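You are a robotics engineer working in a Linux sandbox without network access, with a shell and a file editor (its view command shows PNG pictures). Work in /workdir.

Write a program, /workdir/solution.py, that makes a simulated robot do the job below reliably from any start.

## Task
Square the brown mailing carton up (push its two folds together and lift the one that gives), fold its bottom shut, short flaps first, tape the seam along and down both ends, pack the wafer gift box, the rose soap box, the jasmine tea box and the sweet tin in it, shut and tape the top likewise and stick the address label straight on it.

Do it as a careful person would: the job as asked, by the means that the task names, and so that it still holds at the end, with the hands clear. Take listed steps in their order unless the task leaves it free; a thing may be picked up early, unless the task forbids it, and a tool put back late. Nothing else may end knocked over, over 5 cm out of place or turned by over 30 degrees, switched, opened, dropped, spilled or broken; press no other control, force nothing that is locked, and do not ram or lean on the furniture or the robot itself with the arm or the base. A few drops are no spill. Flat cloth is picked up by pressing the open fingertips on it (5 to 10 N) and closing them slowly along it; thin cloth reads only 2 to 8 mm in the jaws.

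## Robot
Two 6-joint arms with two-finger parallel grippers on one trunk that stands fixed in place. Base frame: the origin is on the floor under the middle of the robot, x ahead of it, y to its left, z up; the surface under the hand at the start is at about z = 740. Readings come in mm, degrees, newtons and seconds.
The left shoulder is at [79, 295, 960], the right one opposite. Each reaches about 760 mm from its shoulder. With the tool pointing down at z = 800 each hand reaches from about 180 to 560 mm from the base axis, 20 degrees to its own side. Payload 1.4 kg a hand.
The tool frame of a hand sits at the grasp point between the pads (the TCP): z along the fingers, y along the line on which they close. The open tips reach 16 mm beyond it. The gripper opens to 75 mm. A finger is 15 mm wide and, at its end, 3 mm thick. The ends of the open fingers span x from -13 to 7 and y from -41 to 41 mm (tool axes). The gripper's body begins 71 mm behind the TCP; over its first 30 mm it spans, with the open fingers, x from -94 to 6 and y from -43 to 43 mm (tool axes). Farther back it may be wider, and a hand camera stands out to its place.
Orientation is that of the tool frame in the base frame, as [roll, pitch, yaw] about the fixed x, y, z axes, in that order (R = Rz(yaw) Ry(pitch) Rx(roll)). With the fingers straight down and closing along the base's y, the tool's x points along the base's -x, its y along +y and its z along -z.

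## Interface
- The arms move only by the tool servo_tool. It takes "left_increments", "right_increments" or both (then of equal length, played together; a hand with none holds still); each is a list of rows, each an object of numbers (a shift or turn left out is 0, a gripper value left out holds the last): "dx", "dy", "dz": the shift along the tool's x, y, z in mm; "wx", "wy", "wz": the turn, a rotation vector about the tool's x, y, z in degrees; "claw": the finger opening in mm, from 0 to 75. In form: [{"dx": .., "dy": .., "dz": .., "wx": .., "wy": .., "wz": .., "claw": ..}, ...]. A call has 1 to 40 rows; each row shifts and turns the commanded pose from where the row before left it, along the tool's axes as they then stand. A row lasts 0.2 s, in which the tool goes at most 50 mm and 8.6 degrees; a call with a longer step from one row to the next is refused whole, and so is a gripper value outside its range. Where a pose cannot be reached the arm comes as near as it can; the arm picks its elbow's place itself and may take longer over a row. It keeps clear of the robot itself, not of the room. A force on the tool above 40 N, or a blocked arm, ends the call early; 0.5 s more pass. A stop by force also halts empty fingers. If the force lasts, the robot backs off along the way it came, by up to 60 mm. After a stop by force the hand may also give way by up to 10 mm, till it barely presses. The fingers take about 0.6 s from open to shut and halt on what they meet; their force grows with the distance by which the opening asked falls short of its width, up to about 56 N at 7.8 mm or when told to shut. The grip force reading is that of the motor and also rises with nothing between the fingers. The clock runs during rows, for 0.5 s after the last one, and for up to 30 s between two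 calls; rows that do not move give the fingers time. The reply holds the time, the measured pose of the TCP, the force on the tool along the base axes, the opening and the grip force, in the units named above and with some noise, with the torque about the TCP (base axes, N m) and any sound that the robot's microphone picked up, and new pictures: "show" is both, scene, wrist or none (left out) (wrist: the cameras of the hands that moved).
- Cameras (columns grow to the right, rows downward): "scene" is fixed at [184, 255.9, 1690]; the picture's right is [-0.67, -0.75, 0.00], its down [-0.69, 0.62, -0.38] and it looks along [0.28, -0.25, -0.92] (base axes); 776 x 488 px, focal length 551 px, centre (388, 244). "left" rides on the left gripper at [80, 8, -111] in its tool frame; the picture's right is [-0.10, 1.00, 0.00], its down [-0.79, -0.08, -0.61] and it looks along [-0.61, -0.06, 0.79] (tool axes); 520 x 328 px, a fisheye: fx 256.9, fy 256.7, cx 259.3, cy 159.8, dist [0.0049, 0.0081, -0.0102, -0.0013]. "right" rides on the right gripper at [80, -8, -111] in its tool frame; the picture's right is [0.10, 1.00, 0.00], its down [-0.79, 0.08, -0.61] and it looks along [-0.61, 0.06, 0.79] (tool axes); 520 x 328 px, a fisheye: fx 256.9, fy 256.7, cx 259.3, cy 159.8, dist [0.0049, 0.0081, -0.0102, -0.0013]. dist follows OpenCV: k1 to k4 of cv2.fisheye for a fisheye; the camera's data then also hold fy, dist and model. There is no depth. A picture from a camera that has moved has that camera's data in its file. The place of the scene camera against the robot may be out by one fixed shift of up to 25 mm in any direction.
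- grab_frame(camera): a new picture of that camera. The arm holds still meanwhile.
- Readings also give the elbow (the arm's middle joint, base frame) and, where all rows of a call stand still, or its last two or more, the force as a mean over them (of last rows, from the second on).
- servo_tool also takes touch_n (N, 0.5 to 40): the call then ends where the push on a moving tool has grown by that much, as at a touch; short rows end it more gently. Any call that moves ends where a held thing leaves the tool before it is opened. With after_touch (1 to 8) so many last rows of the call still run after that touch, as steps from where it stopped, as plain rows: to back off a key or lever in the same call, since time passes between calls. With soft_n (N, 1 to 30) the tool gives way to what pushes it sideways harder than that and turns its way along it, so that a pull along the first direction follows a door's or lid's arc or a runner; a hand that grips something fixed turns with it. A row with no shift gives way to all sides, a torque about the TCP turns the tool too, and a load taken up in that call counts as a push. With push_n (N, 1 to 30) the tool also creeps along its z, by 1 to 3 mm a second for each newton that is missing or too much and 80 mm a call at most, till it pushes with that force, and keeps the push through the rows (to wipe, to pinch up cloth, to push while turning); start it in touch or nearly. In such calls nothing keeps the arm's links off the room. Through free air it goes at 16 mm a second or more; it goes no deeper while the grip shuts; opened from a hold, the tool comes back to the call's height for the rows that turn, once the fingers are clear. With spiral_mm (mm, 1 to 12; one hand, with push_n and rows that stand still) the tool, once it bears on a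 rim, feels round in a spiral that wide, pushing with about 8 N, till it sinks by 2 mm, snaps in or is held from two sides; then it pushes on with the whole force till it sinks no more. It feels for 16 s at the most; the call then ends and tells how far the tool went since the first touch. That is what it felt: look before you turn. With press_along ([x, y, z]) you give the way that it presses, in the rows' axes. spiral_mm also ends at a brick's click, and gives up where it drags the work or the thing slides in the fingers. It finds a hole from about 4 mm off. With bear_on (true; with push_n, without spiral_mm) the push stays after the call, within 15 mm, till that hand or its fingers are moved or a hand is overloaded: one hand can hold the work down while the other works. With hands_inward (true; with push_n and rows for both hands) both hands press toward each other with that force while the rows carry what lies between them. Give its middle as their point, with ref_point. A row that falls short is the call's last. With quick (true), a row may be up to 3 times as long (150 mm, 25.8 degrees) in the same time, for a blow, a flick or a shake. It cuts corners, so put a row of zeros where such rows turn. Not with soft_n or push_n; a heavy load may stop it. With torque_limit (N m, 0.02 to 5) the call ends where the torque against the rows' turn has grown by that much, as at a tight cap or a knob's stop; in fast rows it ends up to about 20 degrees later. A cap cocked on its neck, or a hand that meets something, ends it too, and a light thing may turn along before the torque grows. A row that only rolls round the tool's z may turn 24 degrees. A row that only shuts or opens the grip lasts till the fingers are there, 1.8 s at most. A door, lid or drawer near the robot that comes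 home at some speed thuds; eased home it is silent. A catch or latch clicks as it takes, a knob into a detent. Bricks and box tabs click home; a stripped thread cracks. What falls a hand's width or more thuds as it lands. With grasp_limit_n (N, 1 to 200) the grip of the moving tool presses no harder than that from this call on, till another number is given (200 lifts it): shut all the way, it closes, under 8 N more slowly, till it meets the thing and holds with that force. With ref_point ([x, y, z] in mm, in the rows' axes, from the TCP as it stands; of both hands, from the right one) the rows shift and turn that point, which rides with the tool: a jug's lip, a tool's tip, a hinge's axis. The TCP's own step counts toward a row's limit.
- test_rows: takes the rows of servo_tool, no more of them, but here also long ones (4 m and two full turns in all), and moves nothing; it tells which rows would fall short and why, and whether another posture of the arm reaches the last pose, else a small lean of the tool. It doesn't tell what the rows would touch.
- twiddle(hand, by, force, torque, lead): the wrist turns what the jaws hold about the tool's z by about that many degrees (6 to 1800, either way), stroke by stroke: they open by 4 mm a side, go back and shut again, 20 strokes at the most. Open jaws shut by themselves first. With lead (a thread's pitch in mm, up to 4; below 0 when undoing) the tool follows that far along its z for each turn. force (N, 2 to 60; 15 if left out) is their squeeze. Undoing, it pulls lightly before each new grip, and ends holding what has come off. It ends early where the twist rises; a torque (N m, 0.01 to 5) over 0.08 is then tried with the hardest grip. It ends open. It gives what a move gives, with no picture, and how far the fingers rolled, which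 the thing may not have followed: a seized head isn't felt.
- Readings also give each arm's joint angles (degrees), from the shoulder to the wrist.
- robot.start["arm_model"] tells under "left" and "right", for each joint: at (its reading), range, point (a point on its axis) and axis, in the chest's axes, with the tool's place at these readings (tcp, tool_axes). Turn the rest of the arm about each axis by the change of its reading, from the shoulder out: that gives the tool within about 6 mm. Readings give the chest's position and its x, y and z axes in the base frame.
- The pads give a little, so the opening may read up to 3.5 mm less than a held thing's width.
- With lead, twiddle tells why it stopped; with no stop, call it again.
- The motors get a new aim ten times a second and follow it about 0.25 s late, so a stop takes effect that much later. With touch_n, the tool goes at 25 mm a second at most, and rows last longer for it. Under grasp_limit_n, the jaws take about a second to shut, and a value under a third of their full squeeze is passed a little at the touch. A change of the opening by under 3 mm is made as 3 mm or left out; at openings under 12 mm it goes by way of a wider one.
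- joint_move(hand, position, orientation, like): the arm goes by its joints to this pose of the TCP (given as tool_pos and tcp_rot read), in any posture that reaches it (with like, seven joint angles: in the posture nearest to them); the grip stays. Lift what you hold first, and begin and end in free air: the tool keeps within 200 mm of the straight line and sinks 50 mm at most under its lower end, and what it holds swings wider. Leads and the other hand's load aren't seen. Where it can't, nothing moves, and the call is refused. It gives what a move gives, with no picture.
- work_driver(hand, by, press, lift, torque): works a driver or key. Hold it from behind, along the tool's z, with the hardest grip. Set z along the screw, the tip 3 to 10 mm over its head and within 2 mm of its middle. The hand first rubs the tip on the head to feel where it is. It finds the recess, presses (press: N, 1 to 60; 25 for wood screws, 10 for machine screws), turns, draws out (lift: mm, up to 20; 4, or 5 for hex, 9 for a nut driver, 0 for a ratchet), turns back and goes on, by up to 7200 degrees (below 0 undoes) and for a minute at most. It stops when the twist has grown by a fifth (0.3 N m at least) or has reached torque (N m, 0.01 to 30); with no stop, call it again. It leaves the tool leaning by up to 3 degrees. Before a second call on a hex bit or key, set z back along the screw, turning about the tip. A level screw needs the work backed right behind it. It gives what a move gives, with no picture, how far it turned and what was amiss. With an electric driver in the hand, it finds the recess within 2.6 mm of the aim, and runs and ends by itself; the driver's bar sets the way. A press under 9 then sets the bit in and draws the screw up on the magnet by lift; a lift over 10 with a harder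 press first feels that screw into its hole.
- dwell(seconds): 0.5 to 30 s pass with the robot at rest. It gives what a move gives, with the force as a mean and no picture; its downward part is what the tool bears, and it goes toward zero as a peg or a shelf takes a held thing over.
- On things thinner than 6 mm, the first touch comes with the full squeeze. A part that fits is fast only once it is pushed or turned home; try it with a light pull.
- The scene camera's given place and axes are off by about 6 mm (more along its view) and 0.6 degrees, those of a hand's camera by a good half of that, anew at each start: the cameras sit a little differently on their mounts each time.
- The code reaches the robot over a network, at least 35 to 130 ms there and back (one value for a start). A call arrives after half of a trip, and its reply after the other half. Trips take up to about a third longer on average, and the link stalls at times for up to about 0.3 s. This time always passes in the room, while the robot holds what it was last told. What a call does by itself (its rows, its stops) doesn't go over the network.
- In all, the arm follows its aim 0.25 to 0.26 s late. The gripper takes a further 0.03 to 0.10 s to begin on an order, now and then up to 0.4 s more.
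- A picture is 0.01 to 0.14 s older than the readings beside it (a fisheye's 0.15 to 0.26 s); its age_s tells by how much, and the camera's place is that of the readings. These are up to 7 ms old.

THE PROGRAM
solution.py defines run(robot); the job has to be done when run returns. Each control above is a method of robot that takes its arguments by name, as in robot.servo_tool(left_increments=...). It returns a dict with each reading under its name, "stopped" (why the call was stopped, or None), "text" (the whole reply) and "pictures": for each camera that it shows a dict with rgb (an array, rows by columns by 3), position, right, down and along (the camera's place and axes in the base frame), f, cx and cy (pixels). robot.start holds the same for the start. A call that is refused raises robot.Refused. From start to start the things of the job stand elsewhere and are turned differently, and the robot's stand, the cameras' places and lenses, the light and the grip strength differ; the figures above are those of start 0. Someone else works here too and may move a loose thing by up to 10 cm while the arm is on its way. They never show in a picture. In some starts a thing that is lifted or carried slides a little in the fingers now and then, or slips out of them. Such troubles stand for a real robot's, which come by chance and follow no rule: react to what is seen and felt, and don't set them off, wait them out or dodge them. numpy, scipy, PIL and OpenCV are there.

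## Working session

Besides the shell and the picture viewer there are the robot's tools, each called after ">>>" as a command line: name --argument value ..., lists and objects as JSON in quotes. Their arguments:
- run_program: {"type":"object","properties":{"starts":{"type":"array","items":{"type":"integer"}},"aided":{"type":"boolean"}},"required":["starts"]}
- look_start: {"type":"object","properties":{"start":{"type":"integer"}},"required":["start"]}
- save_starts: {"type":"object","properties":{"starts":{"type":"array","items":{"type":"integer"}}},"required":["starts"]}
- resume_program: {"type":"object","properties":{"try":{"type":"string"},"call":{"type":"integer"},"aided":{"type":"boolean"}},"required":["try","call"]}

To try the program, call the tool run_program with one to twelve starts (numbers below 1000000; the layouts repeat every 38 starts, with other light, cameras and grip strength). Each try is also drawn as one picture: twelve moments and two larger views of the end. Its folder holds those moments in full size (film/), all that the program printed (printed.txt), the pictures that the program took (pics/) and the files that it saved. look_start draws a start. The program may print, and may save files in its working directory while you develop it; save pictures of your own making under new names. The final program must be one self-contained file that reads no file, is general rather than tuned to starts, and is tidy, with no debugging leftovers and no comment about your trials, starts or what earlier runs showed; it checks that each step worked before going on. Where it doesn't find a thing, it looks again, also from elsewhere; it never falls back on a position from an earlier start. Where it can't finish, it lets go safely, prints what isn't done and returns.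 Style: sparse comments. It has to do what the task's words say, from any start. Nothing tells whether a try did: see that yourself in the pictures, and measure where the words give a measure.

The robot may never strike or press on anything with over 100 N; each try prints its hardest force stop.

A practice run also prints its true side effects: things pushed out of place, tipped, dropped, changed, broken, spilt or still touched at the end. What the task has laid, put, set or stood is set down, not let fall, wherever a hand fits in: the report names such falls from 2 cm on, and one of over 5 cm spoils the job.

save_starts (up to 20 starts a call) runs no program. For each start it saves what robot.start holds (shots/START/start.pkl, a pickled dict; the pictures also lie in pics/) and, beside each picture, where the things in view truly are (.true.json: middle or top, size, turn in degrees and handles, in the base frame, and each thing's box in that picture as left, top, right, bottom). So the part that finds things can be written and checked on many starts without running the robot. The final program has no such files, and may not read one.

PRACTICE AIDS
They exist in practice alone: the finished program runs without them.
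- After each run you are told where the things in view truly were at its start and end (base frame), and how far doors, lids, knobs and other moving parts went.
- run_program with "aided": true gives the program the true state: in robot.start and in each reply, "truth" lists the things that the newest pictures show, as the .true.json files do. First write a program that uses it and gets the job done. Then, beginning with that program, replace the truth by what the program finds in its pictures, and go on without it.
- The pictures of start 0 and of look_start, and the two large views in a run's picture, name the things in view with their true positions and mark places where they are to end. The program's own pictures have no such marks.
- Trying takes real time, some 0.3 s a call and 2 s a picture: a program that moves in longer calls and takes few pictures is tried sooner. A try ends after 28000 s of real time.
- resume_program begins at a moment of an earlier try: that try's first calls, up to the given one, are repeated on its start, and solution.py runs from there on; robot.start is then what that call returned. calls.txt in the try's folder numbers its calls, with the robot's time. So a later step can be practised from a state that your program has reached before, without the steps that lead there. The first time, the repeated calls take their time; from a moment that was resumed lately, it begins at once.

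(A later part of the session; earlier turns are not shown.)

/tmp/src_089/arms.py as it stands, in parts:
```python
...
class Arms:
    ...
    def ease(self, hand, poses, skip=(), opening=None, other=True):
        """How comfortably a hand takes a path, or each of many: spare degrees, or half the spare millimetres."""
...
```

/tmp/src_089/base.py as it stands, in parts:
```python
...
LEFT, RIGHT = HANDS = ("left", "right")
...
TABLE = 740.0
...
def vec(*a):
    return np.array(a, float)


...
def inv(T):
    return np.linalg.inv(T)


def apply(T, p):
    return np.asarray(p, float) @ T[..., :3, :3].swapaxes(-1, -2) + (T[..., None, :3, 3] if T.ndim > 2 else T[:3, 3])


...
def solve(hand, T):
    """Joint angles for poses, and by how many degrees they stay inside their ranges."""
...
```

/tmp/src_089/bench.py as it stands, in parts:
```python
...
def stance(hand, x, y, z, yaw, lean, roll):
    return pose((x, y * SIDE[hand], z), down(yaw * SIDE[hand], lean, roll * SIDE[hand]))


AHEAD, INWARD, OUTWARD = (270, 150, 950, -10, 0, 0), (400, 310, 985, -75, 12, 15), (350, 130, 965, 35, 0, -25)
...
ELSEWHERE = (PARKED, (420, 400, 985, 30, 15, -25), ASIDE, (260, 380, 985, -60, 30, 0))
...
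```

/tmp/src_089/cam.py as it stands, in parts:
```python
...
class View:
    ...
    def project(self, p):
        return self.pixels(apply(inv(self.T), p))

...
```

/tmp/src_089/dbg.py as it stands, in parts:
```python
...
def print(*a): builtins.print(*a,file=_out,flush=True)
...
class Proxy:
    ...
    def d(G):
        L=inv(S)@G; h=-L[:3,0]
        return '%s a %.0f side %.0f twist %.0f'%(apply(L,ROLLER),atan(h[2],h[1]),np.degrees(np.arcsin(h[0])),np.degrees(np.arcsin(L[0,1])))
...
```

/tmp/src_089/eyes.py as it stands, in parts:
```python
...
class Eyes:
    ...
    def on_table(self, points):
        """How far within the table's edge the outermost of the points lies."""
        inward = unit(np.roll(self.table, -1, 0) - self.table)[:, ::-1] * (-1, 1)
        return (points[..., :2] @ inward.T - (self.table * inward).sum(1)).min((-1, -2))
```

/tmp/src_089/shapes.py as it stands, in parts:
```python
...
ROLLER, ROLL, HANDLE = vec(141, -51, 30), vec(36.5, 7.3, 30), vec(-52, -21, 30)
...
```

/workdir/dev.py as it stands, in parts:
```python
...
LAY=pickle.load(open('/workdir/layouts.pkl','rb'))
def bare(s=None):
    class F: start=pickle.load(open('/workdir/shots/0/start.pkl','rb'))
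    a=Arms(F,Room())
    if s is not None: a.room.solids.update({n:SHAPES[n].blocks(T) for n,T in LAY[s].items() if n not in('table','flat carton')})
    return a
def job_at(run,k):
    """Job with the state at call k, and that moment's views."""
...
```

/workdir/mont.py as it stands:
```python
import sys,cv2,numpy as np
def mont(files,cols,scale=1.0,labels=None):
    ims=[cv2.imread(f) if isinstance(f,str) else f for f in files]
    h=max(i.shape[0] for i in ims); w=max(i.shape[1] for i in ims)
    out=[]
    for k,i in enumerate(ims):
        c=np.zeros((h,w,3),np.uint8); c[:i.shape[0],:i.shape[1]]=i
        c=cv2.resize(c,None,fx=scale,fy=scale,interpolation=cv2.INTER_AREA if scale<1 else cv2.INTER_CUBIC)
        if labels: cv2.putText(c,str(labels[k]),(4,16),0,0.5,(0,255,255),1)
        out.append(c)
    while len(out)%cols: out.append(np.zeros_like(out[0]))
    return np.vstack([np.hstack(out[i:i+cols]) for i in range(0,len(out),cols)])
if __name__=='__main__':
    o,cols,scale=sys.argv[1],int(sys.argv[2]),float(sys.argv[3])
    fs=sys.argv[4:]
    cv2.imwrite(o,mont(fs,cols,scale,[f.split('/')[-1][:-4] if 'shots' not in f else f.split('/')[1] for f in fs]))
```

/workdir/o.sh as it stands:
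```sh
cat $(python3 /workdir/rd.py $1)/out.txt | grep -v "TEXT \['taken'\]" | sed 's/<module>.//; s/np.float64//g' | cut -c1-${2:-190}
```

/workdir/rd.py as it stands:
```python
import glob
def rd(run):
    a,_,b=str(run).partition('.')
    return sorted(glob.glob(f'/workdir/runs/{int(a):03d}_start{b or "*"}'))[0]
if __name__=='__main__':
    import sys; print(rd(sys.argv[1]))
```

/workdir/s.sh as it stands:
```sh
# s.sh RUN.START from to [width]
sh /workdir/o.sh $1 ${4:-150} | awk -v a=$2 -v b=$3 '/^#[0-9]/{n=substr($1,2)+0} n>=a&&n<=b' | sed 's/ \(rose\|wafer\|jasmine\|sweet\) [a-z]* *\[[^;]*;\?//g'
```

```bash
cd /workdir && cat > /tmp/mer.py <<'E'
import glob,re,numpy as np
rows=[]
for f in sorted(glob.glob('runs/0[78]*/out.txt')):
    if int(f[5:8])<76: continue
    call=0
    for line in open(f):
        m=re.match(r'#(\d+)',line)
        if m: call=int(m.group(1))
        m=re.match(r'   ([a-z ]+) \[\((\d+), ([\d.]+), (-?\d+), (\d)\)(.*)',line)
        if m and float(m.group(3))>=0.42:
            c,s=int(m.group(2)),float(m.group(3))
            rows.append((c*s*s,m.group(1),c,s,int(m.group(4)),f[5:-8],call,line[line.rfind(')]')+2:].strip()))
print(len(rows))
rows.sort()
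for r in rows[:60]: print('%.1f'%r[0],*r[1:])
E
python3 - < /tmp/mer.py; cat dev.py | head -120
```

```text
5517
2.8 sweet tin 14 0.45 27 089_start165 414 [ 541 -311] 1 []
3.0 gun 17 0.42 18 089_start155 16 [110  60] 34 []
3.0 gun 17 0.42 18 089_start155 16 [110  60] 34 []
3.5 gun 18 0.44 17 089_start155 256 [108  62] 33 []
3.6 gun 18 0.45 19 089_start155 42 [110  53] 36 []
3.7 gun 20 0.43 19 089_start155 201 [112  51] 38 []
4.1 jasmine tea box 23 0.42 16 087_start132 426 [ 419 -241] 75 []
4.1 sweet tin 22 0.43 79 084_start169 618 [ 787 -149] 0 []
4.2 jasmine tea box 20 0.46 33 087_start132 435 [ 431 -233] 154 []
4.2 sweet tin 24 0.42 86 084_start169 510 [ 759 -152] -1 []
4.2 gun 17 0.5 19 089_start155 237 [129  11] 53 []
4.3 sweet tin 22 0.44 72 084_start169 724 [ 797 -144] 0 []
4.3 sweet tin 22 0.44 80 084_start169 716 [ 796 -143] 0 []
4.4 sweet tin 25 0.42 85 084_start169 490 [ 758 -153] -1 []
4.4 sweet tin 24 0.43 88 084_start169 530 [ 759 -152] -1 []
4.5 sweet tin 23 0.44 93 084_start169 563 [ 779 -162] 0 []
4.5 sweet tin 22 0.45 79 084_start169 646 [ 786 -152] 0 []
4.5 gun 18 0.5 18 089_start155 218 [112  48] 38 []
4.5 sweet tin 18 0.5 32 084_start105 472 [ 597 -256] -5 []
4.6 sweet tin 17 0.52 41 076_start23 348 [ 554 -296] -3 []
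4.6 jasmine tea box 20 0.48 33 087_start132 534 [ 431 -233] 155 []
4.6 sweet tin 21 0.47 78 084_start169 842 [ 812 -127] 0 []
4.7 sweet tin 23 0.45 86 084_start169 588 [ 800 -157] 0 []
4.8 sweet tin 26 0.43 96 084_start169 582 [ 797 -166] 0 []
4.8 sweet tin 25 0.44 82 084_start169 798 [ 802 -132] 0 []
4.8 sweet tin 25 0.44 85 084_start169 520 [ 759 -151] -1 []
4.9 sweet tin 22 0.47 74 084_start169 759 [ 800 -138] 0 []
4.9 sweet tin 24 0.45 96 084_start169 570 [ 782 -162] 0 []
5.0 sweet tin 26 0.44 87 084_start169 500 [ 758 -153] -1 []
5.0 wafer gift box 26 0.44 49 084_start142 229 [638 258] 64 []
5.1 jasmine tea box 25 0.45 20 087_start132 426 [ 417 -241] 72 []
5.1 sweet tin 25 0.45 71 084_start169 788 [ 804 -136] 0 []
5.1 sweet tin 22 0.48 79 084_start169 832 [ 809 -129] 0 []
5.1 sweet tin 23 0.47 77 084_start169 709 [ 796 -145] 0 []
5.1 sweet tin 23 0.47 84 084_start169 692 [ 792 -145] 0 []
5.2 sweet tin 27 0.44 71 084_start169 743 [ 799 -142] 0 []
5.2 sweet tin 27 0.44 101 084_start169 539 [ 752 -165] 0 []
5.3 sweet tin 26 0.45 88 084_start169 480 [ 758 -153] -1 []
5.4 jasmine tea box 28 0.44 21 087_start132 525 [ 413 -246] 70 []
5.5 sweet tin 23 0.49 72 084_start169 784 [ 802 -134] 0 []
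5.5 sweet tin 23 0.49 83 084_start169 766 [ 802 -141] 0 []
5.5 sweet tin 19 0.54 25 076_start32 404 [ 586 -301] 0 []
5.5 sweet tin 19 0.54 38 084_start185 455 [ 582 -278] -11 []
5.6 jasmine tea box 32 0.42 7 084_start128 398 [376 144] -5 []
5.7 sweet tin 27 0.46 77 084_start169 753 [ 798 -138] 0 []
5.9 sweet tin 21 0.53 53 089_start129 495 [ 442 -245] 1 []
5.9 jasmine tea box 28 0.46 18 087_start132 463 [ 418 -252] 97 []
6.0 sweet tin 19 0.56 27 084_start39 419 [ 515 -352] 0 []
6.0 sweet tin 19 0.56 39 087_start105 472 [ 585 -279] -5 []
6.0 sweet tin 27 0.47 103 084_start169 516 [ 754 -167] -1 []
6.0 sweet tin 26 0.48 62 089_start103 403 [ 634 -266] -3 []
6.1 sweet tin 21 0.54 68 084_start169 838 [ 811 -125] 0 []
6.2 sweet tin 35 0.42 124 084_start169 630 [ 786 -150] 0 []
6.2 sweet tin 28 0.47 104 084_start169 496 [ 754 -167] -1 []
6.2 sweet tin 23 0.52 69 084_start169 806 [ 805 -134] 0 []
6.4 sweet tin 36 0.42 115 084_start169 630 [ 786 -155] 0 []
6.5 jasmine tea box 28 0.48 22 087_start132 571 [ 418 -252] 101 []
6.5 sweet tin 28 0.48 80 084_start169 778 [ 799 -135] 0 []
6.6 jasmine tea box 31 0.46 14 087_start132 590 [ 411 -256] 106 []
6.7 sweet tin 29 0.48 103 084_start169 548 [ 754 -168] 0 []
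import pickle,json,glob,os,sys
from mont import mont
from rd import rd
for _f in open('/workdir/order.txt').read().split():
    exec(compile(open(f'/workdir/src/{_f}.py').read(),f'src/{_f}.py','exec'))
np.set_printoptions(precision=1,suppress=True,linewidth=170)
def box_edges(c,size,yaw):
    P=np.array([[x,y,z] for x in(-1,1) for y in(-1,1) for z in(-1,1)])*np.array(size)/2
    P=P@rz(yaw).T+c
    return [(P[i],P[j]) for i in range(8) for j in range(i) if bin(i^j).count('1')==1]
def draw(v,edges,scale=2,img=None,col=(255,0,255),T=None):
    if img is None: img=cv2.resize(v.rgb[...,::-1],None,fx=scale,fy=scale,interpolation=cv2.INTER_CUBIC)
    for a,b in edges:
        p=(v.project(np.linspace(a,b,12),T)+0.5)*scale-0.5
        cv2.polylines(img,[np.round(np.clip(p,-1e4,1e4)*16).astype(np.int32)],False,col,1,cv2.LINE_AA,4)
    return img
def truth0(s):
    T={}
    for c in ['scene','left','right']:
        for t in json.load(open(f'/workdir/shots/{s%38}/pics/000_{c}.true.json'))['things']: T[t['name']]=t
    return T
def load(run):
    return pickle.load(open(rd(run)+'/log.pkl','rb'))
def rectify(v,F,x0,x1,y0,y1,k=3,grid=20):
    xs=np.arange(x0,x1,1/k); ys=np.arange(y1,y0,-1/k)
    X,Y=np.meshgrid(xs,ys); p=v.project(apply(F,np.stack([X,Y,0*X],-1))).astype(np.float32)
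    im=cv2.remap(np.uint8(np.clip(v.rgb[...,::-1]*255,0,255)),p[...,0],p[...,1],cv2.INTER_CUBIC)
    if grid:
        for x in range(int(np.ceil(x0/grid))*grid,x1,grid):
            for y in range(int(np.ceil(y0/grid))*grid,y1,grid): cv2.circle(im,(int((x-x0)*k),int((y1-y)*k)),1,(255,255,0),-1)
            cv2.putText(im,str(x),(int((x-x0)*k)-8,10),0,.35,(255,255,0))
        for y in range(int(np.ceil(y0/grid))*grid,y1,grid): cv2.putText(im,str(y),(0,int((y1-y)*k)+4),0,.35,(255,255,0))
    return im
def overlay(v,parts,poses,edges=None,scale=2,others=()):
    im=np.uint8(np.clip(v.rgb[...,::-1]*255*(0.75+0.25*v.clear[...,None])+(1-v.clear[...,None])*vec(40,0,0),0,255))
    im=cv2.resize(im,None,fx=scale,fy=scale,interpolation=cv2.INTER_CUBIC)
    E=visible_edges(v,parts,poses,others)
    for p,o in zip(v.pixels(E[3]),E[5]): cv2.circle(im,tuple(np.int32(((p+.5)*scale-.5)*16)),20,(255,0,255) if o else (255,255,0),-1,cv2.LINE_AA,4)
    if edges is not None:
        for p in v.pixels(edges[3]): cv2.circle(im,tuple(np.int32(((p+.5)*scale-.5)*16)),14,(0,255,0),-1,cv2.LINE_AA,4)
    return im
LAY=pickle.load(open('/workdir/layouts.pkl','rb'))
def bare(s=None):
    class F: start=pickle.load(open('/workdir/shots/0/start.pkl','rb'))
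    a=Arms(F,Room())
    if s is not None: a.room.solids.update({n:SHAPES[n].blocks(T) for n,T in LAY[s].items() if n not in('table','flat carton')})
    return a
def job_at(run,k):
    """Job with the state at call k, and that moment's views."""
    L=load(run); n=max(i for i in range(k+1) if L[i] and 'left_tool_pos' in L[i]); r=dict(L[n]); r['pictures']=dict(r.get('pictures') or {})
    for x in L[n+1:]:
        if 'left_tool_pos' in x: break
        r['pictures'].update(x['pictures'])
    class R: start=r
    j=Job(R); st=L[k]['state']
    for n,o in dict(job=j,arms=j.arms,room=j.room,eyes=j.eyes).items(): o.__dict__.update(st.get(n,{}))
    j.eyes.shapes.update({n:LIES[n][i] for n,i in st.get('lies',{}).items()})
    if st.get('shape'):
        (a,kw),an=st['shape']; j.eyes.shapes['carton']=carton_shape(*a,**kw); j.eyes.shapes['carton'].angles=an
    return j,{c:j.eyes.view(c) for c in r['pictures']}
def gaps(j,h,n=4):
    b=j.arms.balls(h); G=[(float(g.min()),name,int(g.argmin())) for name,S in j.room.solids.items() for g in [np.min([block_gap(x,b[0])-b[1] for x in S],0)]]
    return [(round(g),name,i) for g,name,i in sorted(G)[:n]], np.int_(solve(h,j.arms.at(h))[0])
def true_carton(L,k,S):
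    for i in sorted(range(len(L)),key=lambda i:abs(i-k-.4)):
        for t in (L[i] or {}).get('truth') or []:
            if L[i].get('pictures') and t['name'].endswith('carton inside'):
                return placed(*t['top'][:2],heading(S)+wrap(t['yaw']+90-heading(S),180))
def fingers(run,calls,hands=HANDS,z0=0):
    L=load(run); j=job_at(run,calls[0])[0]
    for k in calls:
        if 'left_tool_pos' not in L[k]: continue
        S=L[k]['state']['eyes']['places']['carton']; C=true_carton(L,k,S)
        for h in hands:
            T=inv(C)@j.arms.at(h,L[k]); o=L[k][h+'_opening']/2+2
            print(k,h[0],'tips',apply(T,(-2,o,16))-UP*z0,apply(T,(-2,-o,16))-UP*z0,'y',np.int_(100*T[:3,1]),'z',np.int_(100*T[:3,2]),'carton off',(inv(S)@C)[:2,3])
def surveyed(run):
    L=load(run); j,V=job_at(run,5); return j,[V['scene']]+[j.eyes.view(h,r) for r in L[1:5] for h in HANDS]
def tipsof(run,ks,end):
    L=load(run); j=job_at(run,ks[0])[0]; S=j.eyes.places['carton']
    for k in ks:
        def tip(h,s): return np.int_(np.round(apply(inv(S)@j.arms.at(h,L[k]),(-2,s*(L[k][h+'_opening']/2+2),16))-UP*RIM[end]))
        if 't' in L[k]: print(k,'L',tip(LEFT,1),tip(LEFT,-1),'R',tip(RIGHT,1),tip(RIGHT,-1),'F',*[np.int_(S[:3,:3].T@L[k][h+'_contact_force']) for h in HANDS])
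        else: print(k,*['%s=%d'%(''.join(w[0] for w in t['name'].split()[3:]),t['now']) for t in L[k]['truth'] if 'now' in t and end in t['name']])
def why(s,hand,poses,skip=(),opening=None):
    poses=np.reshape(poses,(-1,4,4)); q=solve(hand,poses)[0]; m,sp=s.motors(hand,poses); k=int(np.argmin(sp)); b=s.balls(hand,q,opening)
    G={n:np.min([block_gap(x,b[0])-b[1] for x in S],0) for n,S in s.room.solids.items() if not n.startswith(tuple(skip)) and S}
    r=s.balls(hand,m,opening); G['read']=np.min([block_gap(x,r[0])-r[1] for x in s.room.solids['robot']],0)+2
    N=sorted(G,key=lambda n:G[n].min())[:2]
    return 'spare %.0f at %d %s;'%(sp[k],k,np.int_(m[k]))+''.join(' %s %.0f at %s;'%(n,G[n].min(),np.int_(np.unravel_index(G[n].argmin(),G[n].shape))) for n in N)+' other %.0f'%balls_gap(b,s.balls(OTHER[hand])).min()
def clean_pics(run):
    """[(number, camera, picture dict)] of a run without log"""
    out=[]
    for f in sorted(glob.glob(rd(run)+'/pics/*.json'),key=lambda f:int(os.path.basename(f).split('_')[0])):
        if 'true' in f: continue
        n,c=os.path.basename(f)[:-5].split('_'); out.append((int(n),c,f))
    return out
def read_pic(f): return dict(json.load(open(f)),rgb=cv2.imread(f[:-4]+'png')[...,::-1].copy())
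def clean_survey(run):
    s=int(run.split('.')[1]); st=pickle.load(open(f'/workdir/shots/{s}/start.pkl','rb')); Q=[p for p in clean_pics(run) if p[0]]
    mount={h:inv(read_pose(st,h))@View(st['pictures'][h]).T for h in HANDS}; R=[]
    for k in range(4):
        r=dict(st,pictures={})
        for h in HANDS:
            p=r['pictures'][h]=read_pic([q for q in Q if q[1]==h][k][2]); T=View(p).T@inv(mount[h])
            r[h+'_tool_pos']=T[:3,3]; r[h+'_tcp_rot']=Rotation.from_matrix(T[:3,:3]).as_euler('xyz',degrees=True)
        R.append(r)
    R[-1]['pictures']['scene']=read_pic([q for q in Q if q[1]=='scene'][0][2])
    class F: start=st
    j=Job(F); j.arms.reading=R[-1]
    return j,R
```

```bash
cd /workdir && sed -i 's/^for r in rows\[:60\]/for r in [r for r in rows if r[1]=="gun" and "155" not in r[5]][:25]+[r for r in rows if r[1] in ("feeder","carton","flat carton")][:8]/' /tmp/mer.py && python3 - < /tmp/mer.py; cat src/shapes.py; cat src/arms.py
```

```text
5517
10.6 gun 60 0.42 51 089_start111 274 [ 461 -237] -120 []
11.7 gun 53 0.47 24 076_start26 181 [ 585 -419] -84 []
12.0 gun 26 0.68 15 076_start3 226 [  65 -502] -22 []
12.7 gun 72 0.42 26 089_start111 309 [ 410 -280] 0 []
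12.7 gun 72 0.42 26 089_start111 348 [ 410 -280] 0 []
12.7 gun 53 0.49 25 076_start26 527 [ 581 -413] -83 []
12.9 gun 27 0.69 15 076_start3 206 [  68 -502] -22 []
13.2 gun 27 0.7 14 076_start3 217 [  66 -502] -22 []
13.6 gun 27 0.71 15 076_start3 217 [  67 -501] -23 []
13.6 gun 27 0.71 17 076_start3 177 [  70 -502] -23 []
13.7 gun 74 0.43 24 089_start111 269 [ 409 -276] -5 []
13.7 gun 74 0.43 26 089_start111 322 [ 409 -276] -6 []
13.7 gun 74 0.43 26 089_start111 335 [ 410 -279] -1 []
13.7 gun 74 0.43 28 089_start111 391 [ 410 -275] -6 []
14.5 gun 28 0.72 16 076_start3 197 [  68 -502] -22 []
14.5 gun 28 0.72 17 076_start3 177 [  70 -502] -22 []
14.5 gun 28 0.72 17 076_start3 197 [  69 -501] -23 []
14.5 gun 28 0.72 18 076_start3 186 [  70 -502] -23 []
14.7 gun 30 0.7 13 076_start3 257 [  61 -502] -24 []
14.7 gun 76 0.44 27 089_start111 296 [ 409 -276] -5 []
14.9 gun 28 0.73 14 076_start3 257 [  63 -500] -25 []
15.1 gun 30 0.71 20 076_start3 167 [  72 -502] -23 []
15.5 gun 53 0.54 28 076_start20 196 [ 374 -493] -94 []
16.8 gun 29 0.76 16 076_start3 237 [  64 -502] -24 []
16.8 gun 29 0.76 16 076_start3 237 [  64 -502] -24 []
12.6 feeder 57 0.47 34 089_start111 844 [405 253] -4 []
16.1 flat carton 32 0.71 17 089_start155 34 [ 310 -143] -49 []
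19.7 flat carton 39 0.71 29 089_start155 4 [ 288 -166] -51 []
21.1 feeder 47 0.67 14 087_start100 644 [313 273] 1 []
30.2 feeder 51 0.77 16 089_start113 570 [276 283] 7 []
32.4 feeder 79 0.64 44 087_start169 645 [495 320] 20 []
33.1 feeder 86 0.62 32 076_start32 571 [386 289] 3 []
33.4 feeder 87 0.62 31 089_start165 587 [331 245] 10 []


# ---------------------------------------------------------------- the things
# A carton's frame lies on the table under its middle: x away from the robot, y to the left along the seam.

HALF_W, HALF_L, WALL, FLAP, BOARD = 75.0, 105.0, 101.0, 76.5, 3.8
OUT_W, OUT_L = HALF_W + BOARD, HALF_L + BOARD
HALF_TUBE = WALL / 2 + FLAP
RIM = {"bottom": FLAP + WALL, "top": BOARD / 2 + WALL}
ROLLER, ROLL, HANDLE = vec(141, -51, 30), vec(36.5, 7.3, 30), vec(-52, -21, 30)
GOODS = {"wafer gift box": (110, 50, 34, "yellow"), "rose soap box": (80, 52, 30, "pink"),
         "jasmine tea box": (75, 50, 38, "teal"), "sweet tin": (52, 52, 35, "shiny red")}
TOP_ONLY = dict(rings=(1,), uprights=False)
BEAM = slab((-70, -420, 810), (180, 400, 865), "grey")


class Shape:
    """A thing's parts, and how its angles arrange them in its frame."""

    odds = 1.0

    def __init__(self, parts, arrange=None, angles=(), leeway=(), yaws=(-90, 90), doubt=400, probes=None):
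        self.parts, self.angles, self.leeway, self.yaws, self.doubt = parts, vec(*angles), leeway, yaws, doubt
        self.arrange = arrange or (lambda angles: pose(np.zeros((len(parts), 3))))
        corners = [apply(T, part.corners) for part, T in zip(parts, self.arrange(self.angles))]
        self.corners = np.vstack(corners)
        self.outline = cv2.convexHull(np.float32(self.corners[:, :2]))[:, 0]
        rng = np.random.default_rng(0)
        count = 40 // len(parts) + 1
        inner = [(part.colour, 0.9 * rng.dirichlet(np.full(len(c), 1.5 / len(c)), count) @ c + 0.1 * c.mean(0))
                 for part, c in zip(parts, corners)]
        ways = rz(np.arange(0, 360, 22.5))[:, :, 0]
        reach = [next(r for r in range(0, 400, 4) if cv2.pointPolygonTest(
            self.outline, tuple(map(float, self.outline.mean(0) + r * way[:2])), True) < -12) for way in ways]
        self.probes = probes or inner + [("table", vec(*self.outline.mean(0), 0) + ways * np.c_[reach])]

    def blocks(self, T):
        return [block(T @ P, part.corners.min(0), part.corners.max(0))
                for part, P in zip(self.parts, self.arrange(self.angles))]


def carton_panels(shear, upper, lower):
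    """Poses of the walls (far, left, near, right) and their flaps, about the middle of the upright tube."""
    poses = []
    for i in range(4):
        middle = vec(0, HALF_L, 0) if i % 2 else HALF_W * vec(cos(shear), sin(shear), 0)
        wall = pose(middle * (1 if i < 2 else -1), rz(90 * i + shear * (i % 2))) @ pose((BOARD / 2, 0, 0))
        hinge = UP * (WALL / 2 - BOARD * (i % 2))
        poses += [wall, wall @ pose(hinge, ry(-upper[i])), wall @ pose(-hinge, rx(180) @ ry(-lower))]
    return np.array(poses)


def carton_shape(end, flaps=(0, 0, 0, 0), leeway=(0.01,) * 5, shear=0):
    """The carton with its bottom or its top end up, or lying with its open end toward the robot."""
    parts = []
    for half, short in [(HALF_L, 0), (HALF_W, BOARD)] * 2:
        parts += [slab((-BOARD / 2, -half, short - WALL / 2), (BOARD / 2, half, WALL / 2 - short), "card")]
        parts += [slab((-BOARD / 2, 2 - half, 0), (BOARD / 2, half - 2, FLAP - short / 3), "card")] * 2

    def arrange(a):
        if end in RIM:
            return raised(carton_panels(a[0], a[1:], 90 * (end == "top")), RIM[end] - WALL / 2)
        body = pose((0, HALF_W * sin(a[0]), BOARD + HALF_W * cos(a[0])), ry(-90))
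        return body @ carton_panels(a[0], a[1:], 90 * (end == "tipped"))

    shape = Shape(parts, arrange, (shear, *flaps), leeway)
    shape.end = end
    return shape


class Loose(Shape):
    """A thing that can be picked up, lying turned by R. Let go when turned by onward, it falls toward its proper face."""

    def __init__(self, parts, R, onward, balls, weight, squeeze, **search):
        def resting(R):
            return pose(-UP * min((part.corners @ R[2]).min() for part in parts), R)

        self.lie, self.weight, self.squeeze = resting(R), weight, squeeze
        super().__init__(parts, lambda angles: np.array([self.lie] * len(parts)), **search)
        self.tipped, self.odds = (None, 1.0) if onward is None else (resting(onward) @ inv(self.lie), 0.85)
        self.balls = np.c_[apply(self.lie, balls[:, :3]), balls[:, 3]]
        self.width, self.holds, self.turns = None, [], (0, 180)

    def load(self, grip):
        return dict(grip=grip, width=self.width, weight=self.weight, middle=apply(inv(grip), self.balls[:, :3].mean(0)),
                    balls=np.c_[apply(inv(grip), self.balls[:, :3]), self.balls[:, 3]])


def good_lies(x, y, z, colour):
    part = drum((0, 0), x / 2, -z / 2, z / 2, colour) if x == y else slab((-x / 2, -y / 2, -z / 2), (x / 2, y / 2, z / 2), colour)
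    balls = vec(*product((17 - x / 2, 0, x / 2 - 17), (-10, 10), [0], [22]))
    for R, onward in [(rx(0), None), (rx(90), rx(42)), (rx(90) @ rz(90), rx(52) @ rz(90))][:3 - (x == y)]:
        is_round = x == y and onward is None
        shape = Loose([part], R, onward, balls, 1, 11 if colour == "teal" else 22, yaws=(0, 1) if is_round else (-90, 90))
        length, shape.width, height = np.abs(R) @ (x, y, z)
        shape.holds = [(0, 0, height - 15), (22 - length / 2, 0, height - 15)][:1 + (length > 60)]
        shape.turns = range(0, 360, 30 if is_round else 180)
        yield shape


def gun_lies():
    hub = drum(ROLL, 36, 56, 58, "red", **TOP_ONLY)
    plate = Prism([(-41, -32), (97, -42), (138, -41), (66, 27), (-41, 21)], 0, 2, "steel", rings=(0,), uprights=False, only=(0, 2, 3, 4))
    roll, roller = drum(ROLL, 54, 6.5, 54.5, "tape"), drum(ROLLER, 11.5, 0, 57, "dark")
    handle = slab((-152, -32, 16), (-23, -10, 44), "red")
    balls = vec((141, -51, 44, 14), (141, -51, 16, 14), (115, -35, 15, 16), (*ROLL, 30), (-138, -21, 30, 18),
                (-105, -21, 30, 18), (-70, -21, 30, 18), *[(*(ROLL + rz(a) @ (28, 0, 0)), 28) for a in range(0, 360, 60)])
    on_back, on_front, on_hub = ry(-21.8) @ rx(-90), ry(-6) @ rx(90), ry(-4.5) @ rx(180)
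    for parts, R, onward in (([hub, roll, handle], rx(0), None), ([roll, handle], on_back, rx(45) @ on_back),
                             ([roll, handle], on_front, rx(-45) @ on_front), ([handle, plate, roll], on_hub, rx(-14) @ on_back)):
        shape = Loose(parts + [roller], R, onward, balls, 4.5, 200, yaws=(-180, 180), doubt=900)
        shape.width, shape.holds = np.abs(R[1]) @ (0, 22, 28), [apply(shape.lie, HANDLE) + (4 if onward is None else -11, 0, -13)]
        yield shape


def leaflet_shape():
    sheet, across = pose((-96, 0, 2), ry(28)), range(-200, 201, 25)
    margin = [(0, y, 14) for y in across] + list(product([0], (-203, 203), range(40, 290, 40)))
    table = [(-110, y, 0) for y in across] + list(product((-90, -70, -50), (-228, 228), [0]))
    drawings = list(product([0], (-148, -135, -122, -13, 0, 13, 122, 135, 148), (45, 130, 215)))
    return Shape([slab((0, -210, 0), (1, 210, 297), "paper")], lambda a: sheet[None], doubt=20000,
                 probes=[("paper", apply(sheet, margin)), ("table", vec(*table)), ("card", apply(sheet, drawings))])


LIES = {"gun": list(gun_lies()), **{name: list(good_lies(*size)) for name, size in GOODS.items()}}
SHAPES = {
    "flat carton": Shape([slab((-127, -255, 9), (127, -45, 12.9), "card", **TOP_ONLY),
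                          slab((-122, -150, 0), (122, 0, BOARD), "card", **TOP_ONLY),
                          slab((-127, -105, 0), (127, 105, 4.5), "card", **TOP_ONLY)],
                         lambda a: np.array([pose(), pose((0, 105, 3.5), rx(-2)), pose()]), yaws=(-75, 75)),
    "feeder": Shape([slab((-83.5, -38.5, 75), (31.5, 38.5, 76), "white", **TOP_ONLY),
                     slab((-51, -59, 0), (58, 59, 74.3), "grey")], doubt=3000),
    "leaflet": leaflet_shape(),
    **{name: lies[0] for name, lies in LIES.items()}}


def finger_shape():
    """Straight stretches of the open fingers' outline as the hand's own camera sees it."""
    plates = [Prism(outline, -0.1, 0, "black", uprights=False, only=(0,)) for outline in (
        [(-35.5, 0), (-54.6, -30), (0, -30)], [(64.9, -42), (52.3, -12), (38, -42)], [(48.6, -2), (45.8, 14), (38, -2)])]
    poses = np.array([pose((0, 41.5, 0), rx(90))] + [pose((0, 0, 0), rz(90) @ rx(90))] * 2)
    return plates * 2, np.vstack([poses, np.diag([1, -1, 1, 1]) @ poses])


# ---------------------------------------------------------------- moving

FLAWLESS = pose(), np.zeros(6)


class Arms:
    """Turns poses into servo rows, and keeps track of what each hand was told and holds."""

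    def __init__(self, robot, room):
        self.robot, self.room, self.reading = robot, room, robot.start
        self.flaws = dict.fromkeys(HANDS, FLAWLESS)
        self.aim = {h: self.at(h) for h in HANDS}
        self.sent = {h: read_pose(self.reading, h) for h in HANDS}
        self.load, self.shut = dict.fromkeys(HANDS), dict.fromkeys(HANDS, False)

    def zero_errors(self, hand, q):
        return self.flaws[hand][1] + wind_up(hand, q, -0.9 * UP, (-40, 0, -120))

    def truly(self, hand, motors):
        return self.flaws[hand][0] @ chain(hand, motors + self.zero_errors(hand, motors))[0]

    def motors(self, hand, T):
        """The motor angles that truly give these poses, and the degrees that they have to spare."""
        q, spare = solve(hand, inv(self.flaws[hand][0]) @ T)
        q = q - self.zero_errors(hand, q)
        return q, np.minimum(spare, np.minimum(q - Q_LOW, Q_HIGH - q).min(-1))

    def at(self, hand, reading=None):
        return self.truly(hand, solve(hand, read_pose(reading or self.reading, hand))[0])

    def opening(self, hand):
        return self.reading[hand + "_opening"]

    def force(self, hand):
        return vec(*(self.reading.get(hand + "_mean force") or self.reading[hand + "_contact_force"]))

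    def balls(self, hand, q=None, opening=None):
        on_tool = hand_balls(hand, self.opening(hand) if opening is None else opening)
        if self.load[hand]:
            on_tool = np.vstack([on_tool, self.load[hand]["balls"]])
        return arm_balls(hand, solve(hand, self.at(hand))[0] if q is None else q, on_tool)

    def ease(self, hand, poses, skip=(), opening=None, other=True):
        """How comfortably a hand takes a path, or each of many: spare degrees, or half the spare millimetres."""
        poses = np.array(poses, ndmin=3)
        paths = poses.reshape(-1, *poses.shape[-3:])
        motors, spare = self.motors(hand, paths)
        spare = spare.min(-1)
        able = spare > -6
        if able.any():
            balls = self.balls(hand, solve(hand, paths[able])[0], opening)
            other_shoulder = vec((85, -310 * SIDE[hand], 1030)), vec(92)
            gap = np.min([self.room.gap(*balls, skip), balls_gap(balls, other_shoulder), own_gap(balls)], 0)
            if other:
                as_read = self.balls(hand, motors[able], opening)
                gap = np.min([gap, self.room.gap(*as_read, self.room.solids.keys() - {"robot"}) + 2,
                              balls_gap(balls, self.balls(OTHER[hand])) - 10], 0)
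            spare[able] = np.minimum(spare[able], gap.min(-1) / 2)
        return spare.reshape(poses.shape[:-3])[()]

    def ease_both(self, paths, skip=(), opening=None):
        between = balls_gap(*(self.balls(h, solve(h, paths[h])[0], opening) for h in HANDS)).min()
        return min((between - 10) / 2, *(self.ease(h, paths[h], skip, opening, other=False) for h in HANDS))

    def command(self, hand, T):
        q = self.motors(hand, T)[0]
        if self.load[hand]:
            q = q + wind_up(hand, q, UP * self.load[hand]["weight"], self.load[hand]["middle"])
        return chain(hand, np.clip(q, Q_LOW, Q_HIGH))[0]

    def move(self, paths, speed=200, claw=None, rest=0, turn=40, **options):
        """Leads the hands together through their waypoints, at speed mm and turn degrees a second."""
        paths = {h: np.reshape(p, (-1, 4, 4)) for h, p in paths.items()}
        track = {h: [self.sent[h]] for h in paths}
        for k in range(max(map(len, paths.values()))):
            goal = {h: self.command(h, p[min(k, len(p) - 1)]) for h, p in paths.items()}
            steps = [np.divide(apart(track[h][-1], goal[h]), (speed * 0.2, turn * 0.2)) for h in paths]
            n = max(1, int(np.ceil(np.max(steps))))
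            for h in paths:
                track[h] += list(blend(track[h][-1], goal[h], np.arange(1, n + 1) / n))
        for h in paths:
            track[h] += track[h][-1:] * rest
            self.aim[h] = paths[h][-1]
        claw = claw if isinstance(claw, dict) else dict.fromkeys(paths, claw)
        for first in range(0, len(track[h]) - 1, 40):
            self.send({h: t[first:first + 41] for h, t in track.items()}, claw, options)

    def send(self, track, claw, options):
        rows = {}
        if not any(self.shut[h] for h in track):
            options = {"grasp_limit_n": 200, **options}
        for h, poses in track.items():
            steps = inv(np.array(poses[:-1])) @ np.array(poses[1:])
            values = np.hstack([steps[:, :3, 3], rotvec(steps[:, :3, :3])]).tolist()
            grip = {} if claw.get(h) is None else {"claw": float(claw[h])}
            self.shut[h] = grip["claw"] == 0 if grip else self.shut[h]
            rows[h + "_increments"] = [dict(zip(("dx", "dy", "dz", "wx", "wy", "wz"), v), **grip) for v in values]
        self.reading = reply = self.robot.servo_tool(**rows, **options)
        self.sent.update({h: poses[-1] for h, poses in track.items()})
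        cut_short = reply["stopped"] or "out of reach" in reply["text"] and "a pose was out of reach"
        if cut_short:
            for h in HANDS:
                self.sent[h], self.aim[h] = read_pose(reply, h), self.at(h)
        for h, load in self.load.items():
            if load and (self.opening(h) < load["width"] - 12 or "(%s hand): the held thing left" % h in reply["text"]):
                self.load[h] = None
                raise Trouble("the %s slipped out of the fingers" % load["name"])
        if cut_short:
            raise Trouble(cut_short)

    def go(self, hand, path, **options):
        self.move({hand: path}, **options)

    def grip(self, hand, opening, **options):
        self.go(hand, self.aim[hand], claw=opening, **options)
        return self.opening(hand)

    def settle(self, hand, T, within=1.5):
        """Goes to a pose and works off what friction leaves of the way."""
        self.go(hand, T, speed=100, rest=1)
        for _ in range(2):
            miss = T[:3, 3] - self.at(hand)[:3, 3]
            if norm(miss) > within:
                self.go(hand, shifted(self.aim[hand], np.clip(miss, -8, 8)), rest=1)

    def travel(self, hand, T, claw=None, rest=0):
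        """Goes to a pose by a way that keeps clear of everything."""
        start, goal = solve(hand, self.aim[hand])[0], solve(hand, T)[0]
        if self.motors(hand, T)[1] < -4:
            raise Trouble("the %s hand cannot reach its place" % hand)
        other = self.balls(OTHER[hand])
        opening = max(self.opening(hand), claw or 0)

        def gap(q):
            balls = self.balls(hand, q, opening)
            return np.min([self.room.gap(*balls, [HOLLOW]), balls_gap(balls, other) - 10, own_gap(balls) + 10], 0)

        way = find_route(start, goal, gap, 22) or find_route(start, goal, gap, 7)
        if way is None:
            raise Trouble("there is no clear way for the %s hand" % hand)
        fine = chain(hand, np.vstack([np.linspace(a, b, int(np.abs(a - b).max() * 2) + 2)
                                      for a, b in zip(way, way[1:])]))[0]
        steps = inv(fine[:-1]) @ fine[1:]
        pace = (36, 7) if self.load[hand] else (44, 7.6)
        rows = np.cumsum(np.maximum(norm(steps[:, :3, 3]) / pace[0], norm(rotvec(steps[:, :3, :3])) / pace[1]))
        marks = np.searchsorted(rows, np.linspace(0, rows[-1], int(rows[-1]) + 2)[1:-1])
        self.go(hand, [*fine[marks + 1], T], speed=248, turn=42.5, claw=claw, rest=rest)
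        read = read_pose(self.reading, hand)
        if not self.load[hand] and np.any(np.greater(apart(read, self.sent[hand]), (12, 5))):
            self.sent[hand] = read
            self.go(hand, T, rest=rest)

    def jump(self, hand, T):
        """Goes by the joints, which also makes the commanded pose certain again."""
        C = self.command(hand, T)
        with suppress(self.robot.Refused):
            angles = Rotation.from_matrix(C[:3, :3]).as_euler("xyz", degrees=True)
            self.reading = self.robot.joint_move(hand=hand, position=C[:3, 3].tolist(), orientation=angles.tolist())
            self.sent[hand], self.aim[hand] = C, T
            if self.reading["stopped"]:
                self.sent[hand], self.aim[hand] = read_pose(self.reading, hand), self.at(hand)


def worry(ease, enough=6):
    """A cost that grows as the ease falls short."""
    return np.where(ease > -4, (np.maximum(enough - ease, 0) / 5) ** 2, np.inf)


def choose(options, rate, what, enough=6):
    """The first option that rates well enough, or else the best one that will just do."""
    rated = []
    for option in options:
        rated.append((rate(option), option))
        if rated[-1][0] >= enough:
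            break
    score, option = max(rated, key=lambda pair: pair[0], default=(-99, None))
    if score < -4:
        raise Trouble("no room or reach to " + what)
    return option
```

```bash
cd /workdir && cat > /tmp/cov.py <<'E'
from dev import *
j,V=job_at('89.155',5)
print(np.int_(j.eyes.table).tolist(), j.eyes.on_table(vec((105,-533,0))[None]))
v=V['right']
print([ (s,np.int_(apply(LAY[s]['gun'],ROLL)[:2]).tolist()) for s in range(38) if apply(LAY[s]['gun'],ROLL)[0]<330])
def cover(place):
    T=stance(RIGHT,*place); v.T=T@v.given
    g=np.moveaxis(np.mgrid[-100:900:5,-900:300:5,TABLE+30:TABLE+31][...,0],0,-1)
    p=v.project(g); ok=(p[...,0]>30)&(p[...,0]<490)&(p[...,1]>3)&(p[...,1]<325)&(apply(inv(v.T),g)[...,2]>0)
    c=np.zeros(ok.shape); q=np.int_(p[ok]); c[ok]=v.clear[q[:,1],q[:,0]]
    im=np.uint8(np.dstack([c*200]*3))[::-1,::-1].copy()
    for s in range(38):
        x,y=apply(LAY[s]['gun'],ROLL)[:2]; cv2.circle(im,(int((300-y)/5),int((900-x)/5)),2,(0,0,255),-1)
    cv2.rectangle(im,(0,int((900-175)/5)),(int(720/5),int(950/5)),(255,0,0))
    cv2.putText(im,str(place),(2,12),0,.4,(0,255,255))
    return im
a=bare(3)
new=[(240,520,1000,-100,10,0),(240,520,1000,100,10,0),(260,500,990,70,0,0),(300,480,1000,100,0,0),(240,520,1000,60,-15,0),(150,560,1000,50,0,0),(150,560,1000,0,-10,0),(60,560,990,20,0,0)]
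P=[AHEAD,INWARD,OUTWARD,*ELSEWHERE]+new
for p in P: print(p,a.ease(RIGHT,stance(RIGHT,*p),other=False),np.int_(solve(RIGHT,stance(RIGHT,*p))[0]))
I=[cover(p) for p in P]
cv2.imwrite('v/a.png',np.vstack([np.hstack(I[i:i+5]) for i in (0,5,10)]))
E
python3 - < /tmp/cov.py
```

```text
[[935, -35], [920, -20], [905, -10], [790, 60], [740, 90], [420, 280], [355, 315], [345, 315], [320, 290], [245, 165], [210, 105], [155, 5], [140, -25], [48, -239], [235, -750], [260, -775], [310, -800], [470, -800], [495, -775], [825, -230], [840, -205], [935, -45]] [-47.8]
[(3, [107, -533]), (20, [245, -512]), (25, [311, -528])]
(270, 150, 950, -10, 0, 0) 18.073499058050174 [ 31   6 104  68  90  21]
(400, 310, 985, -75, 12, 15) 29.23190735544138 [  1   1 102  57  83 -70]
(350, 130, 965, 35, 0, -25) 29.496241010080894 [ 16   0 111  47  74  54]
(300, 420, 980, 0, 5, -20) 4.378439011204023 [-33  13  91  82  70 -35]
(420, 400, 985, 30, 15, -25) 27.55940438759788 [-26  15  88  59  65   3]
(220, 520, 985, -20, 10, 10) 22.61224825316873 [-48  -8 111  64  84 -67]
(260, 380, 985, -60, 30, 0) 6.958242199374524 [-33 -12 114  80  60 -94]
(240, 520, 1000, -100, 10, 0) -33.60371707492493 [ -49    2   96   89   84 -149]
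(240, 520, 1000, 100, 10, 0) 12.766992445709022 [-52   2  95  74  97  46]
(260, 500, 990, 70, 0, 0) 8.168014562214168 [-48  11  89  78  90  21]
(300, 480, 1000, 100, 0, 0) 5.913982284966053 [-43  11  87  81  90  56]
(240, 520, 1000, 60, -15, 0) -9.773874214648913 [-52  26  72  96  88   6]
(150, 560, 1000, 50, 0, 0) 6.14832124373558 [-68   9  89  80  90 -18]
(150, 560, 1000, 0, -10, 0) 3.303160763219779 [-58   8  92  83  98 -57]
(60, 560, 990, 20, 0, 0) 9.304357680940058 [-81   1 101  77  90 -61]
```

View /workdir/v/a.png

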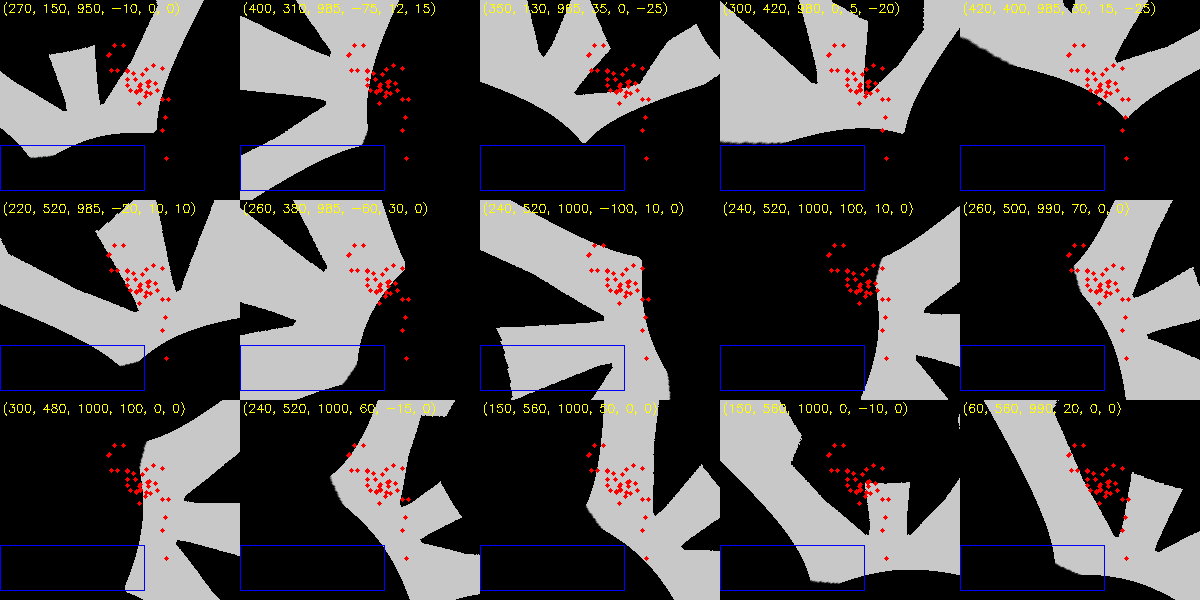

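```bash
cd /workdir && sh s.sh 089.111 196 440 230 | grep -E "^   gun|shift|TROUBLE|=== |pick/grip" | cut -c1-150 | head -70; sh s.sh 089.111 226 275 900 | grep -o "tape gun[^;]*;" | uniq -c
```

```text
   gun [(291, 0.88, 89, 0)] [ 412 -414] 33 []
   gun [(143, 0.7, 50, 0), (143, 0.7, 50, 0), (142, 0.69, 49, 0)] [ 413 -416] 34 []
#206 pick/grip r t 370.9 [ 377 -466  768] e [-4 -2  0] F [ 0.7 -0.5  0.6] op 21.8
=== TROUBLE in seal: the gun slipped out of the fingers [tape/travel] at call 208
=== 4 seal ['bottom'] round at call 214
   gun [(243, 0.91, 67, 0), (78, 0.3, 12, 1), (64, 0.3, 30, 2)] [ 500 -398] 58 []
   gun [(243, 0.91, 67, 0)] [ 500 -398] 58 []
   gun [(160, 0.77, 50, 0)] [ 501 -398] 59 []
#224 pick/grip r t 397.2 [ 489 -458  764] e [-4 -6 -2] F [-1.1 -0.3 -0.2] op 21.8
=== TROUBLE in seal: the gun slipped out of the fingers [tape/travel] at call 226
=== 4 seal ['bottom'] round at call 231
   gun [(195, 0.81, 56, 1), (125, 0.6, 31, 2), (123, 0.59, 31, 2)] [ 568 -298] 129 []
   gun [(197, 0.82, 56, 0)] [ 568 -298] 129 []
   shift gun right drag cost 2.7 [ 568 -298] 129 -> [ 555 -315] 114 z [-0.2 -0.2 -1. ]
   gun [(109, 0.64, 36, 0), (92, 0.55, 34, 0), (91, 0.55, 34, 0)] [ 569 -298] 130 []
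#241 pick/grip r t 423.6 [ 582 -371  789] e [-2 -6  3] F [ 1.1 -0.9  1.2] op 33.9
   gun [(97, 0.62, 30, 0), (96, 0.61, 30, 0), (95, 0.61, 30, 0)] [ 555 -314] 116 []
   shift gun right  cost 0.1 [ 555 -314] 116 -> [ 482 -313] 176 z [-0.2  0.  -1. ]
   gun [(124, 0.72, 38, 0)] [ 553 -312] 116 []
#256 pick/grip r t 437.8 [ 552 -386  787] e [-3 -7  0] F [-0.2 -0.6  0.7] op 33.9
   gun [(64, 0.27, 26, 1), (50, 0.21, 45, 1), (36, 0.17, 30, 1)] [ 470 -265] 164 []
   gun [(64, 0.27, 26, 1), (50, 0.21, 45, 1), (36, 0.17, 30, 1)] [ 470 -265] 164 []
   gun [(64, 0.27, 26, 1), (50, 0.21, 45, 1), (36, 0.17, 30, 1)] [ 470 -265] 164 []
   gun [(74, 0.43, 24, 0), (66, 0.39, 24, 0), (52, 0.26, 24, 3)] [ 409 -276] -5 []
   shift gun right  cost 0.1 [ 409 -276] -5 -> [ 415 -315] 54 z [ 0.2  0.  -1. ]
   gun [(60, 0.42, 51, 0), (59, 0.41, 51, 0), (68, 0.37, 33, 0)] [ 461 -237] -120 []
   gun [(122, 0.43, 34, 0), (64, 0.26, 42, 0), (223, 0.0, 65, 0)] [ 409 -276] -5 []
#285 pick/grip r t 481.4 [ 348 -296  771] e [-6 -1  2] F [-0.3 -0.   0. ] op 0.0
#286 pick/grip r t 482.6 [ 348 -296  771] e [-6 -1  2] F [-0.  -0.  -0.3] op 74.8
   gun [(82, 0.38, 31, 0), (64, 0.37, 49, 0), (44, 0.27, 36, 1)] [ 412 -276] -5 []
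   gun [(113, 0.4, 33, 0), (68, 0.35, 20, 1), (63, 0.26, 40, 0)] [ 409 -276] -5 []
   gun [(64, 0.27, 29, 1), (62, 0.26, 23, 1), (45, 0.21, 28, 1)] [ 465 -271] 167 []
   gun [(76, 0.44, 27, 0), (91, 0.4, 12, 0), (72, 0.42, 27, 0)] [ 409 -276] -5 []
   shift gun right  cost 0.1 [ 409 -276] -5 -> [ 415 -315] 54 z [ 0.  0. -1.]
   gun [(48, 0.39, 49, 0), (48, 0.38, 47, 0), (48, 0.37, 46, 0)] [ 458 -236] -114 []
   gun [(116, 0.41, 33, 0), (59, 0.24, 39, 0), (221, 0.0, 64, 0)] [ 409 -276] -5 []
   gun [(116, 0.41, 33, 0), (59, 0.24, 39, 0), (221, 0.0, 64, 0)] [ 409 -276] -5 []
   gun [(221, 0.0, 64, 0), (220, 0.0, 63, 0), (4, 0.0, 50, 0)] [ 480 -289] 142 []
   gun [(86, 0.51, 45, 0), (72, 0.41, 27, 0), (69, 0.4, 26, 0)] [ 497 -305] 144 []
   gun [(72, 0.42, 26, 0), (54, 0.39, 35, 0), (52, 0.31, 23, 0)] [ 410 -280] 0 []
   shift gun right  cost 0.1 [ 410 -280] 0 -> [ 380 -315] 45 z [ 0.  0. -1.]
   gun [(47, 0.37, 51, 0), (48, 0.35, 42, 0), (52, 0.31, 30, 0)] [ 467 -239] -128 []
   gun [(115, 0.4, 31, 0), (63, 0.25, 41, 0), (226, 0.0, 65, 0)] [ 410 -279] 0 []
   gun [(115, 0.4, 31, 0), (63, 0.25, 41, 0), (226, 0.0, 65, 0)] [ 410 -279] 0 []
   gun [(226, 0.0, 65, 0), (225, 0.0, 65, 0), (6, 0.0, 28, 0)] [ 480 -289] 142 []
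   gun [(102, 0.61, 44, 0), (71, 0.42, 25, 0), (71, 0.42, 25, 0)] [ 484 -293] 143 []
   gun [(74, 0.43, 26, 0), (52, 0.37, 31, 0), (62, 0.36, 20, 1)] [ 409 -276] -6 []
   shift gun right  cost 0.1 [ 409 -276] -6 -> [ 415 -315] 53 z [ 0.  0. -1.]
   gun [(50, 0.4, 47, 0), (50, 0.4, 46, 0), (50, 0.39, 47, 0)] [ 474 -245] -142 []
   gun [(115, 0.4, 34, 0), (64, 0.25, 42, 0), (225, 0.0, 64, 0)] [ 409 -276] -5 []
   gun [(115, 0.4, 34, 0), (64, 0.25, 42, 0), (225, 0.0, 64, 0)] [ 409 -276] -5 []
   gun [(225, 0.0, 64, 0), (225, 0.0, 64, 0), (3, 0.0, 49, 0)] [ 480 -289] 142 []
   gun [(84, 0.51, 45, 0), (77, 0.45, 27, 0), (72, 0.42, 26, 0)] [ 494 -301] 143 []
   gun [(74, 0.43, 26, 0), (56, 0.4, 26, 0), (56, 0.33, 20, 1)] [ 410 -279] -1 []
   shift gun right  cost 0.1 [ 410 -279] -1 -> [ 380 -315] 43 z [ 0.  0. -1.]
   gun [(48, 0.36, 46, 0), (55, 0.33, 30, 0), (50, 0.32, 47, 0)] [ 470 -241] -133 []
   gun [(113, 0.39, 32, 0), (62, 0.25, 40, 0), (222, 0.0, 64, 0)] [ 410 -279] 0 []
   gun [(113, 0.39, 32, 0), (62, 0.25, 40, 0), (222, 0.0, 64, 0)] [ 410 -279] 0 []
   gun [(222, 0.0, 64, 0), (222, 0.0, 64, 0), (7, 0.0, 31, 0)] [ 480 -289] 142 []
   gun [(72, 0.42, 26, 0), (62, 0.45, 31, 0), (91, 0.37, 11, 0)] [ 410 -280] 0 []
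#356 pick/grip r t 567.9 [ 352 -305  773] e [-7 -3  3] F [-0.8 -0.1  0.6] op 0.0
#357 pick/grip r t 569.2 [ 352 -304  772] e [-7 -3  2] F [ 1.  -0.4  0. ] op 74.5
   gun [(65, 0.39, 17, 0), (55, 0.38, 27, 0), (55, 0.33, 29, 0)] [ 481 -252] -158 []
   gun [(111, 0.39, 32, 0), (69, 0.37, 21, 1), (64, 0.27, 25, 1)] [ 410 -279] 0 []
   gun [(70, 0.37, 21, 1), (62, 0.27, 29, 1), (46, 0.2, 42, 1)] [ 490 -235] 141 []
   gun [(82, 0.36, 12, 0), (58, 0.42, 31, 0), (66, 0.39, 26, 0)] [ 481 -256] -166 []
   gun [(65, 0.38, 25, 0), (51, 0.29, 26, 1), (51, 0.25, 23, 3)] [ 410 -279] -1 []
   gun [(75, 0.32, 17, 0), (53, 0.36, 23, 1), (56, 0.27, 42, 0)] [ 410 -280] 0 []
   gun [(51, 0.27, 20, 1), (45, 0.28, 29, 1), (27, 0.16, 26, 1)] [ 470 -257] 162 []
   gun [(116, 0.44, 36, 0), (115, 0.44, 36, 0), (72, 0.34, 40, 0)] [ 410 -279] 0 []
```

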